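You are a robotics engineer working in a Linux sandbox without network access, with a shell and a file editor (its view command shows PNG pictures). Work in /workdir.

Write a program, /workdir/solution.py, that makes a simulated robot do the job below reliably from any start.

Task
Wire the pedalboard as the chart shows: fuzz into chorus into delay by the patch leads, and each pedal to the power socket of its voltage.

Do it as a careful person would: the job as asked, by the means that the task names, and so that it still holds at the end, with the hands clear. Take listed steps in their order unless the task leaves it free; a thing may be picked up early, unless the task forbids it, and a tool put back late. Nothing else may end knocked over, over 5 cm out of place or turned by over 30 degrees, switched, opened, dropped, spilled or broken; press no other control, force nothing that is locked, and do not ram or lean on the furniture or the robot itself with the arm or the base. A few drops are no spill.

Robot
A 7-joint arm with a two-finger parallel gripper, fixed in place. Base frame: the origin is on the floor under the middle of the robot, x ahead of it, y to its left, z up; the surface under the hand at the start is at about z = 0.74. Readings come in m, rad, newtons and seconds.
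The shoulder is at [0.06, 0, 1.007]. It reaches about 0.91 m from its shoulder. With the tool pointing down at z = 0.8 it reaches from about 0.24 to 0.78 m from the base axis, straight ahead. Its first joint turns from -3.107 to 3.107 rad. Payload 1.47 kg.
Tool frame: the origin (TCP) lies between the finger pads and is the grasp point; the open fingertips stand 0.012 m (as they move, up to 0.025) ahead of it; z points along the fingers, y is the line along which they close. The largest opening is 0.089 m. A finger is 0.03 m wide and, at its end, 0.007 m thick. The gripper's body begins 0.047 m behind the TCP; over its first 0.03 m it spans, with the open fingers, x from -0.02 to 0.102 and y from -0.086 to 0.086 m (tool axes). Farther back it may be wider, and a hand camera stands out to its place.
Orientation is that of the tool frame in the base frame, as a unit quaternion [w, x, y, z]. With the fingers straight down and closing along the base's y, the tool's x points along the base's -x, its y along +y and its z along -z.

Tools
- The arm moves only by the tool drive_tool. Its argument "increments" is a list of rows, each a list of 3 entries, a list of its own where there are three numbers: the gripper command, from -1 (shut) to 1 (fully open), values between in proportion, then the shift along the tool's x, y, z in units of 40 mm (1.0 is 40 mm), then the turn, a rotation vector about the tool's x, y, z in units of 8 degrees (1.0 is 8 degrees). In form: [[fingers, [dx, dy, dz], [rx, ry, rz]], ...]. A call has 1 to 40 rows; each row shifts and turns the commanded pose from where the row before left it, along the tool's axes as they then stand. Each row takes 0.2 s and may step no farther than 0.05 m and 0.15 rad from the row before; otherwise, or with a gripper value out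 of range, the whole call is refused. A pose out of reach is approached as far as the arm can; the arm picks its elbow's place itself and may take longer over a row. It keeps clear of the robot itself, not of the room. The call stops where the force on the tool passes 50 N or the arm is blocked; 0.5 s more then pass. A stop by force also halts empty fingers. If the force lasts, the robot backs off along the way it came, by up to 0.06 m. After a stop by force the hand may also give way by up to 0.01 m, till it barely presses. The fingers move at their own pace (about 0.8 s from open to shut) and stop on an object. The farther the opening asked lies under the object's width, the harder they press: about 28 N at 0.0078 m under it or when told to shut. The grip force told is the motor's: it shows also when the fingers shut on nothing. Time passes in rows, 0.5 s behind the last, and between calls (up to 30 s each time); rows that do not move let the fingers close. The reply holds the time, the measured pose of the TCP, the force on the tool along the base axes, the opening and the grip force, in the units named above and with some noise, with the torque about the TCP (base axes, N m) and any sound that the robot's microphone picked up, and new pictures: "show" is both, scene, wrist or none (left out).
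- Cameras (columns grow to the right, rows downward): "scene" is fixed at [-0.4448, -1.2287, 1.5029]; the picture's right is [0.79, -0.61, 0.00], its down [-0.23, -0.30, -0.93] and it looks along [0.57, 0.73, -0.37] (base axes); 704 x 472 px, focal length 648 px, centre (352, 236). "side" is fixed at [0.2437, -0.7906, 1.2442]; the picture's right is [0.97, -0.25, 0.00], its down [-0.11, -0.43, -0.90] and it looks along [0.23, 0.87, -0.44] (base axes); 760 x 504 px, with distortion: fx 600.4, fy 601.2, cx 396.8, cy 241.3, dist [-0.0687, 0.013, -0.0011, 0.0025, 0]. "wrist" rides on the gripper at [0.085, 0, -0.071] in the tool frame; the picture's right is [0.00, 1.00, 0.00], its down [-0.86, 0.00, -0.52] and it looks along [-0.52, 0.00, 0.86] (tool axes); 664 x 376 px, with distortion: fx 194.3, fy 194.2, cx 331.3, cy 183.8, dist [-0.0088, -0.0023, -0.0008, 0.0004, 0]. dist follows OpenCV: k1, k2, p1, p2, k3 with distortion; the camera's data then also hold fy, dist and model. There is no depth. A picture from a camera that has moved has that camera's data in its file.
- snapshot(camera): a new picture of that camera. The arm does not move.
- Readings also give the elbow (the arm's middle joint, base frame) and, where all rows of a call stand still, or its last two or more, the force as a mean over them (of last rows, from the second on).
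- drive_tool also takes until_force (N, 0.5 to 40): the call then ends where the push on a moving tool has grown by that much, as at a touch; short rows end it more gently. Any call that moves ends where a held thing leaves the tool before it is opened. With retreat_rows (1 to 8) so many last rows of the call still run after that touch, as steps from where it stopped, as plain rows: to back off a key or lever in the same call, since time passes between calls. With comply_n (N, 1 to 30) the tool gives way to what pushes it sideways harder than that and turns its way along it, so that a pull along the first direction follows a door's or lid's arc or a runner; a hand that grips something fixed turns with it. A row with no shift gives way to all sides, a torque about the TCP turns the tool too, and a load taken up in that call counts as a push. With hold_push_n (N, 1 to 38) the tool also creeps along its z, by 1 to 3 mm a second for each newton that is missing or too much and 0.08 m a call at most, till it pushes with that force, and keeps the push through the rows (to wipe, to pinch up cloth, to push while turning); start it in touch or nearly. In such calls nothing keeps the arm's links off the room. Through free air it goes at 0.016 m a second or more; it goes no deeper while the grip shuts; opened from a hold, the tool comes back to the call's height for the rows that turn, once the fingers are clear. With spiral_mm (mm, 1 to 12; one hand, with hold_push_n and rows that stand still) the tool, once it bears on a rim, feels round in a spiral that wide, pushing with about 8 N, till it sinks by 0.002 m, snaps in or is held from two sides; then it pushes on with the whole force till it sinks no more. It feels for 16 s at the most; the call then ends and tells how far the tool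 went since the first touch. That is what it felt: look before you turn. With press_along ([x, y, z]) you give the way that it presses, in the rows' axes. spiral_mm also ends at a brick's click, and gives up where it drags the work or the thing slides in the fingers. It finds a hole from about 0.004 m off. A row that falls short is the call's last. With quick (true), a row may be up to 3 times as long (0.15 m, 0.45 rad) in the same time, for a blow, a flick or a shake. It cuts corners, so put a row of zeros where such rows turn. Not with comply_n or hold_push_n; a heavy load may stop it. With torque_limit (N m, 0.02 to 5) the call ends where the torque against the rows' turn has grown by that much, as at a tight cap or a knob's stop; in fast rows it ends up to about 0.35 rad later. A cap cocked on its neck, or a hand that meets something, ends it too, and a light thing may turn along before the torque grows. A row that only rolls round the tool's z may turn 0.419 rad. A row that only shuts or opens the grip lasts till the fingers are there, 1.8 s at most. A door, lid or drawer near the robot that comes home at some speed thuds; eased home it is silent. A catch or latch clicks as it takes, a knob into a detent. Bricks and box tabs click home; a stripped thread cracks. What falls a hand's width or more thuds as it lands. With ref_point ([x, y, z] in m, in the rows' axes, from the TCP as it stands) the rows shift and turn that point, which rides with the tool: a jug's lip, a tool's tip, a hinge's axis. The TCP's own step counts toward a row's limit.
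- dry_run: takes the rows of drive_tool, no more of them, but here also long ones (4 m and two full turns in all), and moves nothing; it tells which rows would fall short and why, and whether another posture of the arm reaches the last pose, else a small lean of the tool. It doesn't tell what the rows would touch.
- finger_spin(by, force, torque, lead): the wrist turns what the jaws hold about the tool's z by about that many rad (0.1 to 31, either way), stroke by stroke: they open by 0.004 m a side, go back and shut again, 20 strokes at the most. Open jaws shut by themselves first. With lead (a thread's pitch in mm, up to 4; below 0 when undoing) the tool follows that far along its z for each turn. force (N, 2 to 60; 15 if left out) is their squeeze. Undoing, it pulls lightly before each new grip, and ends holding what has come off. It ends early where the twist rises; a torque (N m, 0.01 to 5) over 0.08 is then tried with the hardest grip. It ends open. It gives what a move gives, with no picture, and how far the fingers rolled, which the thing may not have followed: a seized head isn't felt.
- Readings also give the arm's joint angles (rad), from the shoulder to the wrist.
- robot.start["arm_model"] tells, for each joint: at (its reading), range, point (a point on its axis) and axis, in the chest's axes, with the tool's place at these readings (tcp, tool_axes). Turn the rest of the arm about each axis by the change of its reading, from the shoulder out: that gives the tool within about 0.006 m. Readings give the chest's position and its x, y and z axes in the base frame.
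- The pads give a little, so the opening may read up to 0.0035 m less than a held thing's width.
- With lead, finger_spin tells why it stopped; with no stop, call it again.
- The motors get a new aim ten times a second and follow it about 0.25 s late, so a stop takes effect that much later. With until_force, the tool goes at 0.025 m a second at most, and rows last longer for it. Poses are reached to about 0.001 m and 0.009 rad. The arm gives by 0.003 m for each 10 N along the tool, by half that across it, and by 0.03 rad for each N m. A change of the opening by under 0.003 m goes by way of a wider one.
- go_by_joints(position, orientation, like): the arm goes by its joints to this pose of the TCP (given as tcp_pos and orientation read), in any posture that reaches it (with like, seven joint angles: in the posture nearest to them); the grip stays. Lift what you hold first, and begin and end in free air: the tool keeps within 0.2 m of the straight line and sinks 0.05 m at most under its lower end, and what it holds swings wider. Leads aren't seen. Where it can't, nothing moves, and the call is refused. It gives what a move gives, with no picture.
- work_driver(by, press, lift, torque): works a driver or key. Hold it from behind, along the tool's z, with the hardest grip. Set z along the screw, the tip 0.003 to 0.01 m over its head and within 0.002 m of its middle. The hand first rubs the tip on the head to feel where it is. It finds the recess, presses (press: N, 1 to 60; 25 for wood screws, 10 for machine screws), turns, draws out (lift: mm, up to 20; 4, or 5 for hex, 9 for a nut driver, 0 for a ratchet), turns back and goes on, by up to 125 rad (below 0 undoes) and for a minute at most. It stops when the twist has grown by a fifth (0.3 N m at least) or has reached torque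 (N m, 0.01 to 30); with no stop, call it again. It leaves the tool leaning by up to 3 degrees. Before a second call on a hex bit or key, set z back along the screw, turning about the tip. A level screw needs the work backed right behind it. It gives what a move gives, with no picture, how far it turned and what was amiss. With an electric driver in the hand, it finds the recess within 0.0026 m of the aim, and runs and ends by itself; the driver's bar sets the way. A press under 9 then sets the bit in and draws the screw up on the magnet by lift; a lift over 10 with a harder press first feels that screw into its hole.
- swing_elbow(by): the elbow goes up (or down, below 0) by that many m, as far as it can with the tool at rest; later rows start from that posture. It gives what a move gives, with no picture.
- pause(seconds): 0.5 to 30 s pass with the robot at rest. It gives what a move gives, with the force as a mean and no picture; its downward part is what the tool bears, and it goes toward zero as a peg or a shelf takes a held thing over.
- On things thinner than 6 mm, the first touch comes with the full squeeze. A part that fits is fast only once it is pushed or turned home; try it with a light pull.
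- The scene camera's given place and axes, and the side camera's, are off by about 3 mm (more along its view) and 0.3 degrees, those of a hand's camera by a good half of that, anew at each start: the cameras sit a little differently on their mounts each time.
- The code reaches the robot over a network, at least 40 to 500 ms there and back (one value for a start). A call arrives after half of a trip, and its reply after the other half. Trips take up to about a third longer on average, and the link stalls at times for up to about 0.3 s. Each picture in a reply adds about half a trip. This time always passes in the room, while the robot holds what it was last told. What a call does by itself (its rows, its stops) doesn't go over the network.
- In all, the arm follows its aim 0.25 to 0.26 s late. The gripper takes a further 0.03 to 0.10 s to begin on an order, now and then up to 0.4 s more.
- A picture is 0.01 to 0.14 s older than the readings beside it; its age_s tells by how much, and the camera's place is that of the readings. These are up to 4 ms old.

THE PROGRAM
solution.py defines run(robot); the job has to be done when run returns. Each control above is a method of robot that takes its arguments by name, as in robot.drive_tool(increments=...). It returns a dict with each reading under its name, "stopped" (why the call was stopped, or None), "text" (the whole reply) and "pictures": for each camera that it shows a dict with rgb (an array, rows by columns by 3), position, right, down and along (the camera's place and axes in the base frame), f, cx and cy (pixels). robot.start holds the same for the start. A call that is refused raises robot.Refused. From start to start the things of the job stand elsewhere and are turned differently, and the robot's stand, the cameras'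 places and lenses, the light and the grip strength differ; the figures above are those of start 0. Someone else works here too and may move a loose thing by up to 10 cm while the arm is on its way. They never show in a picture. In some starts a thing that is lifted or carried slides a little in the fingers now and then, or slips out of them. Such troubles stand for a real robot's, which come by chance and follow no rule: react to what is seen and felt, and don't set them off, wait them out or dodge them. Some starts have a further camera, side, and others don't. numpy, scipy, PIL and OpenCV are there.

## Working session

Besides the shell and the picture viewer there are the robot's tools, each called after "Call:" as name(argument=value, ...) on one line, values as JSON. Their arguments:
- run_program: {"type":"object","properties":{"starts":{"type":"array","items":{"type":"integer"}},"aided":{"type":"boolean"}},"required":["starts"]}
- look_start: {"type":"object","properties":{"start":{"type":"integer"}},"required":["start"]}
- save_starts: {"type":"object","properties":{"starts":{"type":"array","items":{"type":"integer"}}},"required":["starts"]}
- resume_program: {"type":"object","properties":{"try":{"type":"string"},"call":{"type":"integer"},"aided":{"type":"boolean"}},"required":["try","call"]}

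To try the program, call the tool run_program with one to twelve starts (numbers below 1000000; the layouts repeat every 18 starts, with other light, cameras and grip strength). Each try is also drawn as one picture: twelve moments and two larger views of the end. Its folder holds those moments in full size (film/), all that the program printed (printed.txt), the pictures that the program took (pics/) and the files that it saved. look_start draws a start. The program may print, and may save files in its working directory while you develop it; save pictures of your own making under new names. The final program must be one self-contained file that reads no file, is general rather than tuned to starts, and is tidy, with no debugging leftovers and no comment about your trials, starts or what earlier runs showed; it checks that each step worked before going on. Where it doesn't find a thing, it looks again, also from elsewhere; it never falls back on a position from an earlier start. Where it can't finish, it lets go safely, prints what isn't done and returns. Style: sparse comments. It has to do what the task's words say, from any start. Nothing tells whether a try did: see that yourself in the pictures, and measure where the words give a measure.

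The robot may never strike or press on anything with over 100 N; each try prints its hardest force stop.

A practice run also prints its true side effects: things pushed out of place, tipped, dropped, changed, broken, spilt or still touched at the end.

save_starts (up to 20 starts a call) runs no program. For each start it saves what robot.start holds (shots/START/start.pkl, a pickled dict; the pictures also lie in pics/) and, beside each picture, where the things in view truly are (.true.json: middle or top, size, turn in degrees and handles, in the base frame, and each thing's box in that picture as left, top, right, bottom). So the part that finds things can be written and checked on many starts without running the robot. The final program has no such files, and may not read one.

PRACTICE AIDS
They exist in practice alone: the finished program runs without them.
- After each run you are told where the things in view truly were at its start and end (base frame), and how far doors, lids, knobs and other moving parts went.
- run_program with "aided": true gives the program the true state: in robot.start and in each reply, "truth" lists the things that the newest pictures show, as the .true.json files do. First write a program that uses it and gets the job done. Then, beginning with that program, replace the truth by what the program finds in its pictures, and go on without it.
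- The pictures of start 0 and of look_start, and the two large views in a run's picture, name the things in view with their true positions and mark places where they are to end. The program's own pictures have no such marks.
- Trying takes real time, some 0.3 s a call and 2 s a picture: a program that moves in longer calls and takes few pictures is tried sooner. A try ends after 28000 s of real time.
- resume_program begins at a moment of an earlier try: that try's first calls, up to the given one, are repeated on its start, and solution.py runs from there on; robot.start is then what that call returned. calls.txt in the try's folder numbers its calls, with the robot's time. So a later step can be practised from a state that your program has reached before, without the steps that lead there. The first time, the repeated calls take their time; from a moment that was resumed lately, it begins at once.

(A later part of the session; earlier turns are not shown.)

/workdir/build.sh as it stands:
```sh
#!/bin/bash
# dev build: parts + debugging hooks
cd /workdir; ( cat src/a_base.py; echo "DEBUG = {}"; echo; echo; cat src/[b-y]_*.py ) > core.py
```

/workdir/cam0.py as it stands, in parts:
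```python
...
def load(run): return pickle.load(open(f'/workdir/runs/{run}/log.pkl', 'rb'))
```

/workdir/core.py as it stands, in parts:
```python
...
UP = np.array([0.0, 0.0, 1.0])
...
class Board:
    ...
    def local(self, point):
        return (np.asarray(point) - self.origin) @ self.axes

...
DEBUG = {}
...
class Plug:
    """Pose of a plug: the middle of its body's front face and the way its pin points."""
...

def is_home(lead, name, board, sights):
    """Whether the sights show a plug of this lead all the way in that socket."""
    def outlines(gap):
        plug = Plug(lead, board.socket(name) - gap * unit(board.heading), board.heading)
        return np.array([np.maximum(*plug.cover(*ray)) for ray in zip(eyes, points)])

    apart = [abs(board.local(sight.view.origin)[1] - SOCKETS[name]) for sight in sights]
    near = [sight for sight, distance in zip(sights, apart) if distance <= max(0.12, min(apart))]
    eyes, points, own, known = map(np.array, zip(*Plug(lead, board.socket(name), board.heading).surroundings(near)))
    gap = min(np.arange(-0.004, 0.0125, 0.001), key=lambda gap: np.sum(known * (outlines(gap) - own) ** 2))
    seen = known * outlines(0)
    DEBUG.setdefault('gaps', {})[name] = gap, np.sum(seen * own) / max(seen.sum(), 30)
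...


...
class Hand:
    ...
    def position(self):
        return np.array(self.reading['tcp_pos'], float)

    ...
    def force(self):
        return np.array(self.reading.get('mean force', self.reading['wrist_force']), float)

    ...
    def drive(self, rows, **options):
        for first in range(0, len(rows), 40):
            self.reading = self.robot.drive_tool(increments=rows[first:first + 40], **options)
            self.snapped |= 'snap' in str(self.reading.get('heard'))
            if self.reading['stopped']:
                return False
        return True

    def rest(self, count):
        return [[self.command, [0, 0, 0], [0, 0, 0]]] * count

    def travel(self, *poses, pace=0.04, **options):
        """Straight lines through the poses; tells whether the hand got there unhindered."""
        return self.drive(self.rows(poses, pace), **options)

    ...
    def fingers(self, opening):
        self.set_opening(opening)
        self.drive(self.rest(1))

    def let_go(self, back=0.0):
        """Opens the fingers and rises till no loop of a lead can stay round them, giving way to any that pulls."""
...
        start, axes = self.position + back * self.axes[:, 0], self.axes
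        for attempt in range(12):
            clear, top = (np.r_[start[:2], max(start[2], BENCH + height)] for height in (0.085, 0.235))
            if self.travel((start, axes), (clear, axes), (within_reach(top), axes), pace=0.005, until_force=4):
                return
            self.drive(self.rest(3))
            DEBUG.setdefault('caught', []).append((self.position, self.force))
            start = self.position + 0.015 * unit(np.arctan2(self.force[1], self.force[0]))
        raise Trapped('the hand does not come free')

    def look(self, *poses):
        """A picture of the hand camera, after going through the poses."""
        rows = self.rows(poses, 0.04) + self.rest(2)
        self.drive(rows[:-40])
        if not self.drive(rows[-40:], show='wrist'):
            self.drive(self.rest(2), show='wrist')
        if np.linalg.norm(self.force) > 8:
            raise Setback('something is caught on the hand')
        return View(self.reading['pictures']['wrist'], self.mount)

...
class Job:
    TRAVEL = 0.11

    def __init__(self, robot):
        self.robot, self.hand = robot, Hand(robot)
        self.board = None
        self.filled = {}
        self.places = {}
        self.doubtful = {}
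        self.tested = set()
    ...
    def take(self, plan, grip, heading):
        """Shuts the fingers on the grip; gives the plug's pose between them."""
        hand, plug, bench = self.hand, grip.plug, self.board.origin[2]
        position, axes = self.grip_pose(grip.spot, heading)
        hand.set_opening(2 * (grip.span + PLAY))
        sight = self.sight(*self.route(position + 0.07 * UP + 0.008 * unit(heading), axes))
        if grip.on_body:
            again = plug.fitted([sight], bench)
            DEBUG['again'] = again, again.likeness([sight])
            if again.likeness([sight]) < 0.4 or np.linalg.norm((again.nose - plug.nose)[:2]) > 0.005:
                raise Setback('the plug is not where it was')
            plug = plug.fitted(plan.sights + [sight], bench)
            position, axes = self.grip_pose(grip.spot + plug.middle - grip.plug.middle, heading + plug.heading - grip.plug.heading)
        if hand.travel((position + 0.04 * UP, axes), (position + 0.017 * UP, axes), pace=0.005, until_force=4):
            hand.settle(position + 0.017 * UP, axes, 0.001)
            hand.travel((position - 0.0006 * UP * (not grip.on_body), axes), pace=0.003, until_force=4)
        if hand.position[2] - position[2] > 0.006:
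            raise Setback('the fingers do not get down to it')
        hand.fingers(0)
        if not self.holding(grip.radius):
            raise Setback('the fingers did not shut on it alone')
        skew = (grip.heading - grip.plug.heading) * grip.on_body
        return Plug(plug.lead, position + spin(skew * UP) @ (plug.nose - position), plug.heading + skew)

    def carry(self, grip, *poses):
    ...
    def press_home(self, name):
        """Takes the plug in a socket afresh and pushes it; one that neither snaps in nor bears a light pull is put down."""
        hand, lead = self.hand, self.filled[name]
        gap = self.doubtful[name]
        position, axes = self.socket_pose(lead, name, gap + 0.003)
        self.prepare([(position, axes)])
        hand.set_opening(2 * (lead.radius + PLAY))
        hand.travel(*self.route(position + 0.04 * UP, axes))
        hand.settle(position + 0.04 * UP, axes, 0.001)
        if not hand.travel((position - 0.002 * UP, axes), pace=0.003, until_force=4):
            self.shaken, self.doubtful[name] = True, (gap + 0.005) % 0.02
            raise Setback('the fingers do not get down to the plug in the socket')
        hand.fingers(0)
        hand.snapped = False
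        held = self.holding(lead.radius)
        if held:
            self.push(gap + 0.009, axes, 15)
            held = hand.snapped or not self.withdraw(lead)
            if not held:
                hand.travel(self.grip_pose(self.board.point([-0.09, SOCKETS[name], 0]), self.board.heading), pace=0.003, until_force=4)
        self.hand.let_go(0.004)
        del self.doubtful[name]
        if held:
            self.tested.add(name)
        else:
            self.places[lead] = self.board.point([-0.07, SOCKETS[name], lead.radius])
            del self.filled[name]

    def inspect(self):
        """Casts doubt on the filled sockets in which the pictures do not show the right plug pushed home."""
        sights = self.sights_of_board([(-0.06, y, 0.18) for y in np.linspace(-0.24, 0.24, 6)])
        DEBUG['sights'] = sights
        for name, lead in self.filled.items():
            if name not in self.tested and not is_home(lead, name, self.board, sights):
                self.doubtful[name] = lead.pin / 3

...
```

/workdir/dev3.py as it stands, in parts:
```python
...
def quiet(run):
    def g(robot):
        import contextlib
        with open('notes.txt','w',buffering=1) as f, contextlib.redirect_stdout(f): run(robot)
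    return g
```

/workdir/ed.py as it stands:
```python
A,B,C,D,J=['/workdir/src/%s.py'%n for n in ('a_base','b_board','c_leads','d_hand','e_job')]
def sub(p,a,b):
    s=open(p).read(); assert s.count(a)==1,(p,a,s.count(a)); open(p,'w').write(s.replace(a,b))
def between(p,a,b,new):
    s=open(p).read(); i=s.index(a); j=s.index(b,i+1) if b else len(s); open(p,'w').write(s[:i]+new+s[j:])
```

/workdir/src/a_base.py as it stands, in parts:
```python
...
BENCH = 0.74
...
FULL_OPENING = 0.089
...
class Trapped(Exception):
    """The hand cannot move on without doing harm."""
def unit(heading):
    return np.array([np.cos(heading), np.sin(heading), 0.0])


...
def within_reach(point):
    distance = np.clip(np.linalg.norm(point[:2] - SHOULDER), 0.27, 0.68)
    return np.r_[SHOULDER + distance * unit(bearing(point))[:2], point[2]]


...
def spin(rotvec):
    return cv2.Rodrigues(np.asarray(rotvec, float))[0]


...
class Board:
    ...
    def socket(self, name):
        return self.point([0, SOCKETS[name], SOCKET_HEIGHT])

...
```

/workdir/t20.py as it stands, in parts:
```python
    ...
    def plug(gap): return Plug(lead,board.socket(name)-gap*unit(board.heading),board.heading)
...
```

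```bash
cd /workdir; cat > n.sh <<'EOF'
#!/bin/bash
# condensed notes: n.sh RUN starts...
r=$1; shift
for s in "$@"; do echo "== $s"; grep -v "^ *[0-9]* \(yellow\|red\|white\|black\|blue\) \[\|seat True open [0-9. ]*z [-0-9.]* | p([-0-9,]*)\( [ps]([-0-9,]*)\(@-0.0[2-5]\)\?\)\?$\|   -> [a-z].*at [0-9]* [0-9]\|   sweep" runs/${r}_start$s/notes.txt | sed 's/np.int64//; s/ \[[-0-9., ]*\] ((/ ((/' | cut -c1-${W:-150}; done
EOF
chmod +x n.sh; W=260 ./n.sh 013 34 37 39
```

```text
== 34
   32 survey [0.5037 0.5105 0.7398] 44.6 ((55), 56, 12)
   64   -> chorus IN [-71, 139] at 20 SKEW -0.45 0.45 0B:0.5 0c:0.5 1B:0.4 1c:0.7
   89   IN-HAND off [-2.0, -0.0, -0.2] axis [0.01, 0.0]
  128   -> fuzz OUT [-98, 173] at 24 SKEW -0.45 0.20 0B:0.2 0c:0.5
  194   -> delay IN [-80, -98] at 20 SKEW -0.45 0.14 0B:0.1 0c:0.5 1B:0.6 1c:0.5
  269   -> SHIFT [-129, -51] at 54 0.49 0B:1.1 0c:0.5
  302   laid open 3.6 z 0.1 [-189, -71] -4
  312   -> SHIFT [-177, -69] at 54 0.49 0B:0.5 0c:0.5
  356   laid open 3.6 z 0.5 [-147, -149] -19
  366   -> chorus OUT [-115, -103] at 24 SKEW -0.45 0.25 0B:0.3 0c:0.6
  432 SNAG (-0.11, -0.138, -0.1, -0.1) stopped [-180, -207, 31]
  446   CAUGHT [-179,-205,103][3,2,-1]
  447    after [-0.2, 0.1, -0.2]
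  464 SNAG (-0.11, -0.138, -0.16, 0) stopped [-193, -138, 31]
  478   CAUGHT [-192,-137,98][5,0,-1]
  480    after [-0.4, -0.1, -0.4]
  500 SNAG (-0.11, -0.138, -0.05, 0.15) stopped [-153, -15, 32]
  514   CAUGHT [-153,-14,105][0,0,0]
  515    after [0.2, 0.2, 0.2]
  542 SNAG (-0.11, -0.138, -0.02, -0.14) stopped [-125, -256, 33]
  560   CAUGHT [-126,-256,120][2,3,-2] [-119,-244,140][0,0,0]
  562    after [-0.0, 0.0, 0.2]
  586 SNAG (-0.08, 0.06, -0.16, 0) arrived [-240, 60, 32]
  599    after [0.2, -0.2, -0.2]
  613 SNAG (-0.08, 0.06, -0.1, -0.2) stopped [-90, 40, 36]
  626    after [-0.2, -0.1, -0.0]
  642   -> chorus 12V [-99, 31] at 20 SKEW -0.45 0.14 0B:0.1 0c:0.7 1B:0.5 1c:0.5
  698   -> power 12V [-99, 104] at 20 SKEW -0.45 0.52 0B:0.5 0c:2.4
  760   -> power 9V [-177, 211] at 20 SKEW -0.45 0.14 0B:0.5 0c:0.5 1B:0.1 1c:0.5
  784   IN-HAND off [-2.7, -0.2, -0.3] axis [-0.01, -0.02]
  822   -> SHIFT [-169, 247] at 48 0.49 0B:1.1 0c:0.5
  866   laid open 6.1 z 0.4 [-129, 167] -30
  884   -> fuzz 9V [-107, 181] at 24 SKEW -0.45 0.34 0B:0.3 0c:0.5
  904   IN-HAND off [-2.1, 0.4, 0.2] axis [0.0, -0.01]
  949   -> SHIFT [-88, -241] at 20 0.00 0B:0.5 0c:0.5 1B:0.6 1c:0.8
  983   laid open 12.1 z 1.4 [-98, -271] -2
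  993   -> SHIFT [-96, -274] at 20 0.00 0B:0.5 0c:0.5 1B:0.7 1c:0.8
 1028   laid open 12.0 z 2.0 [-116, -264] -3
 1038   -> SHIFT [-115, -266] at 20 0.00 0B:0.5 0c:0.5 1B:0.7 1c:0.9
 1073   laid open 12.1 z 1.4 [-135, -256] -3
 1083   -> SHIFT [-132, -259] at 20 0.00 0B:0.5 0c:0.5 1B:0.9 1c:0.9
 1117   laid open 12.3 z 2.7 [-152, -259] 0
 1129   -> SHIFT [-149, -263] at 20 0.00 0B:0.5 0c:0.5 1B:0.8 1c:0.9
 1165   laid open 12.2 z 1.9 [-149, -263] -9
 1175   -> SHIFT [-175, -259] at 48 0.49 0B:0.5 0c:0.5 1B:0.7 1c:1.0
 1207   laid open 6.4 z 1.7 [-215, -249] -3
 1217   -> SHIFT [-202, -263] at 48 0.49 0B:0.5 0c:0.5 1B:0.8 1c:1.9
 1248   laid open 2.7 z 0.7 [-242, -233] 0
 1258   -> SHIFT [-226, -264] at 48 0.49 0B:0.5 0c:0.5 1B:0.7 1c:1.1
 1292   laid open 2.6 z 1.2 [-226, -204] 14
 1302   -> SHIFT [-204, -248] at 48 0.49 0B:0.5 0c:0.5 1B:0.7 1c:0.9
 1335   laid open 6.3 z 0.5 [-244, -228] -6
 1345   -> SHIFT [-231, -252] at 52 0.50 0B:0.5 0c:0.5 1B:0.7 1c:1.1
 1384   laid open 3.0 z 0.4 [-241, -192] 8
 1393   -> SHIFT [-229, -240] at 56 0.51 0B:0.5 0c:0.5 1B:0.7 1c:0.9
 1427   laid open 2.9 z 1.7 [-269, -210] 0
 1436   -> SHIFT [-253, -237] at 48 0.49 0B:0.5 0c:0.5 1B:0.6 1c:1.1
 1470   laid open 5.8 z 1.0 [-243, -187] 20
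 1480   -> SHIFT [-87, -218] at 20 0.03 0B:0.5 0c:0.5 1B:0.5 1c:0.9
 1513   laid open 12.0 z 1.7 [-87, -248] -7
 1524   -> delay 18V [-186, -270] at 20 SKEW 0.45 0.18 0B:0.4 0c:0.5 1B:0.1 1c:0.5
 1597   -> power 18V [-73, -247] at 20 SKEW 0.45 0.14 0B:0.1 0c:0.7
 1640   IN-HAND off [-2.8, 0.0, 0.2] axis [0.01, 0.01]
 1680 inspect [] -1/0.84 0/0.81 0/0.83 0/0.83 1/0.77 2/0.85 0/0.73 -4/0.72 3/0.77 3/0.85
== 37
   34 survey [0.5794 0.0284 0.7402] 0.39 ((52), 53, 12)
   66   -> chorus IN [-111, 84] at 20 SKEW 0.45 0.14 0B:0.1 0c:0.5 1B:0.2 1c:0.5
  127   -> fuzz OUT [-87, 121] at 20 SKEW -0.45 0.14 0B:0.1 0c:0.5
  149   IN-HAND off [-3.3, 0.2, 0.1] axis [-0.0, 0.0]
  191   -> delay IN [-96, -172] at 20 SKEW 0.45 0.14 0B:0.4 0c:0.5 1B:0.5 1c:0.5
  249   -> chorus OUT [-53, -111] at 20 SKEW -0.45 0.14 0B:0.1 0c:0.5
  310 SNAG (-0.11, -0.138, -0.1, -0.1) stopped [-173, -203, 31]
  323    after [0.0, -0.0, 0.1]
  344 SNAG (-0.11, -0.138, -0.16, 0) arrived [-269, -140, 32]
  356    after [-0.0, 0.1, -0.1]
  375 SNAG (-0.11, -0.138, -0.05, 0.15) stopped [-143, -30, 32]
  390    after [-0.0, 0.2, 0.0]
  407 SNAG (-0.11, -0.138, -0.02, -0.14) stopped [-125, -244, 32]
  428   CAUGHT [-124,-243,134][2,2,-1] [-117,-231,159][2,2,-2] [-107,-219,178][1,2,-3]
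  430    after [0.2, -0.1, 0.1]
  454 SNAG (-0.08, 0.06, -0.16, 0) arrived [-238, 59, 31]
  466    after [0.1, -0.1, 0.1]
  486 SNAG (-0.08, 0.06, -0.1, -0.2) stopped [-130, -42, 30]
  503   CAUGHT [-129,-41,85][5,2,-2] [-116,-37,110][3,1,-2]
  504    after [-0.0, 0.2, 0.2]
  533   -> SHIFT [-163, -49] at 56 0.51 0B:1.5 0c:0.5 1B:1.3 1c:0.5
  571   laid open 2.8 z 0.4 [-223, -129] 13
  580   -> SHIFT [-214, -126] at 48 0.50 0B:4.0 0c:0.5 1B:2.3 1c:0.5
  614   laid open 6.4 z 1.0 [-194, -26] -9
  624   -> power 12V [-170, -35] at 24 SKEW 0.45 0.45 0B:1.2 0c:0.5 1B:0.4 1c:0.5
  648   IN-HAND off [-2.7, 0.5, -0.6] axis [0.01, -0.0]
  686   -> SHIFT [-178, -117] at 48 0.49 0B:1.1 0c:0.5
  720   laid open 6.0 z 0.3 [-148, -57] 34
  730   -> chorus 12V [-122, -74] at 20 SKEW 0.45 0.14 0B:0.1 0c:0.5
  750   IN-HAND off [-2.4, -0.1, -0.3] axis [-0.01, -0.02]
  788   -> power 9V [-158, 182] at 20 SKEW 0.45 0.14 0B:0.1 0c:0.7 1B:0.5 1c:0.5
  854   -> fuzz 9V [-128, 235] at 20 SKEW -0.45 0.14 0B:0.1 0c:0.5
  914   -> SHIFT [-183, -263] at 48 0.49 0B:0.8 0c:0.5 1B:1.0 1c:0.5
  956   laid open 6.2 z 1.3 [-233, -263] 0
  966   -> SHIFT [-202, -262] at 20 0.00 0B:0.5 0c:0.5 1B:0.8 1c:0.5
 1008   laid open 12.1 z 1.4 [-162, -272] -43
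 1017   -> delay 18V [-164, -272] at 20 SKEW 0.45 0.15 0B:1.3 0c:0.6 1B:0.4 1c:0.5
 1089   -> SHIFT [-199, -237] at 156 0.81 0B:2.0 0c:0.8
 1122   laid open 2.5 z 1.0 [-199, -307] 0
 1155   -> SHIFT [-150, -238] at 76 0.57 0B:2.2 0c:0.6
 1202   laid open 2.8 z -0.2 [-120, -278] -32
 1221   -> SHIFT [-139, -266] at 116 0.69 0B:0.8 0c:0.7
 1263   laid open 2.8 z 0.6 [-189, -286] 0
 1275   -> power 18V [-83, -221] at 20 SKEW -0.45 0.16 0B:0.2 0c:0.6
 1310   IN-HAND off [-3.6, -0.6, 0.0] axis [-0.0, -0.02]
 1370   CAUGHT [-30,65,117][-1,-1,-2] [-35,51,125][-1,0,-3] [-49,56,128][0,0,-3] [-47,42,131][0,1,-4] [-51,55,132][0,-1,-4] [-56,42,133][0,1,-5] [-57,57,133][0,-2,-4] [-56,42,133][0,1,-3] [-56,56,136][0,-2,-2] [-56,40,172][0,-3,-2]
 1383 inspect ['power 18V'] 0/0.87 -1/0.86 -1/0.87 0/0.86 -1/0.74 0/0.83 -2/0.68 -3/0.66 4/0.69 -4/0.00
Not done: the blue lead is not known to be home in power 18V
== 39
   35 survey [0.5203 0.4941 0.7399] 43.81 ((54), 54, 12)
   68   -> fuzz OUT [-101, 84] at 20 SKEW -0.45 0.14 0B:0.2 0c:0.5 1B:0.1 1c:0.5
  135   -> chorus IN [-84, 43] at 24 SKEW 0.45 0.30 0B:0.3 0c:0.5
  157   IN-HAND off [-3.1, 0.1, 0.1] axis [-0.01, -0.0]
  201   -> delay IN [-108, -156] at 24 SKEW 0.45 0.20 0B:0.3 0c:0.5 1B:0.4 1c:0.5
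  280   -> SHIFT [-102, -101] at 54 0.49 0B:2.1 0c:0.5
  318   laid open 5.9 z 0.2 [-132, -151] -26
  343   -> chorus OUT [-50, -103] at 24 SKEW -0.45 0.20 0B:0.2 0c:0.5
  360   carry stopped row 6: the force on the tool changed by [-52, -103, 44]
  379   laid open 13.9 z 0.9 [-90, -113] 2
  391   -> chorus OUT [-71, -104] at 24 SKEW -0.45 0.21 0B:0.2 0c:0.5
  457 SNAG (-0.11, -0.138, -0.1, -0.1) stopped [-178, -207, 32]
  470    after [-0.1, -0.3, 0.1]
  500 SNAG (-0.11, -0.138, -0.16, 0) arrived [-270, -141, 32]
  514    after [-0.2, 0.0, 0.3]
  534 SNAG (-0.11, -0.138, -0.05, 0.15) stopped [-148, -31, 33]
  549   CAUGHT [-148,-31,117][0,0,0]
  550    after [-0.1, -0.1, -0.2]
  570 SNAG (-0.11, -0.138, -0.02, -0.14) stopped [-129, -264, 31]
  593   CAUGHT [-129,-263,104][2,4,-2] [-122,-251,125][2,3,-2] [-114,-240,144][0,0,0]
  594    after [-0.3, -0.2, 0.1]
  620 SNAG (-0.08, 0.06, -0.16, 0) arrived [-242, 59, 32]
  634    after [0.0, -0.3, -0.1]
  654 SNAG (-0.08, 0.06, -0.1, -0.2) stopped [-130, -44, 32]
  673   CAUGHT [-130,-42,79][5,2,-2] [-116,-38,109][3,1,-2]
  674    after [-0.1, 0.1, 0.1]
  692   -> SHIFT [-90, -66] at 48 0.49 0B:0.7 0c:0.5 1B:1.8 1c:0.8
  728   laid open 6.5 z 2.4 [-160, -66] -1
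  739   -> chorus 12V [-131, -66] at 20 SKEW 0.45 0.14 0B:0.3 0c:0.5 1B:1.8 1c:0.7
  817   -> SHIFT [-94, -9] at 48 0.70 0B:1.1 0c:0.7
  853   laid open 3.0 z 0.9 [-134, 71] 10
  864   -> power 12V [-104, 80] at 20 SKEW -0.45 0.14 0B:0.1 0c:0.5
  886   IN-HAND off [-2.0, 0.3, 1.0] axis [0.0, 0.01]
  925   -> fuzz 9V [-62, 217] at 20 SKEW 0.45 0.14 0B:1.0 0c:0.5 1B:0.4 1c:0.5
  950   IN-HAND off [-2.8, 0.7, -0.6] axis [0.02, -0.02]
  992   -> SHIFT [-109, 171] at 48 0.49 0B:2.1 0c:0.5
 1028   laid open 2.7 z 0.4 [-189, 201] 34
 1039   -> power 9V [-141, 187] at 20 SKEW 0.45 0.14 0B:0.1 0c:0.5
 1104   -> SHIFT [-97, -249] at 52 0.50 0B:0.6 0c:0.5 1B:0.6 1c:0.5
 1149   laid open 2.8 z 0.7 [-157, -249] 0
 1160   -> power 18V [-71, -226] at 20 SKEW 0.45 0.14 0B:0.1 0c:0.9 1B:0.5 1c:0.5
 1240   -> delay 18V [-173, -226] at 20 SKEW 0.45 0.67 0B:0.7 0c:1.2
 1276   IN-HAND off [-1.9, -0.9, 1.3] axis [-0.03, 0.11]
 1296   seat True open 11.4 z 1.0 | p(-1,-0,0) s(5,-0,0) p(8,-0,-0)
 1325 inspect [] 0/0.82 -1/0.84 0/0.83 -1/0.83 2/0.87 2/0.88 -4/0.70 -1/0.68 2/0.88 3/0.86
```

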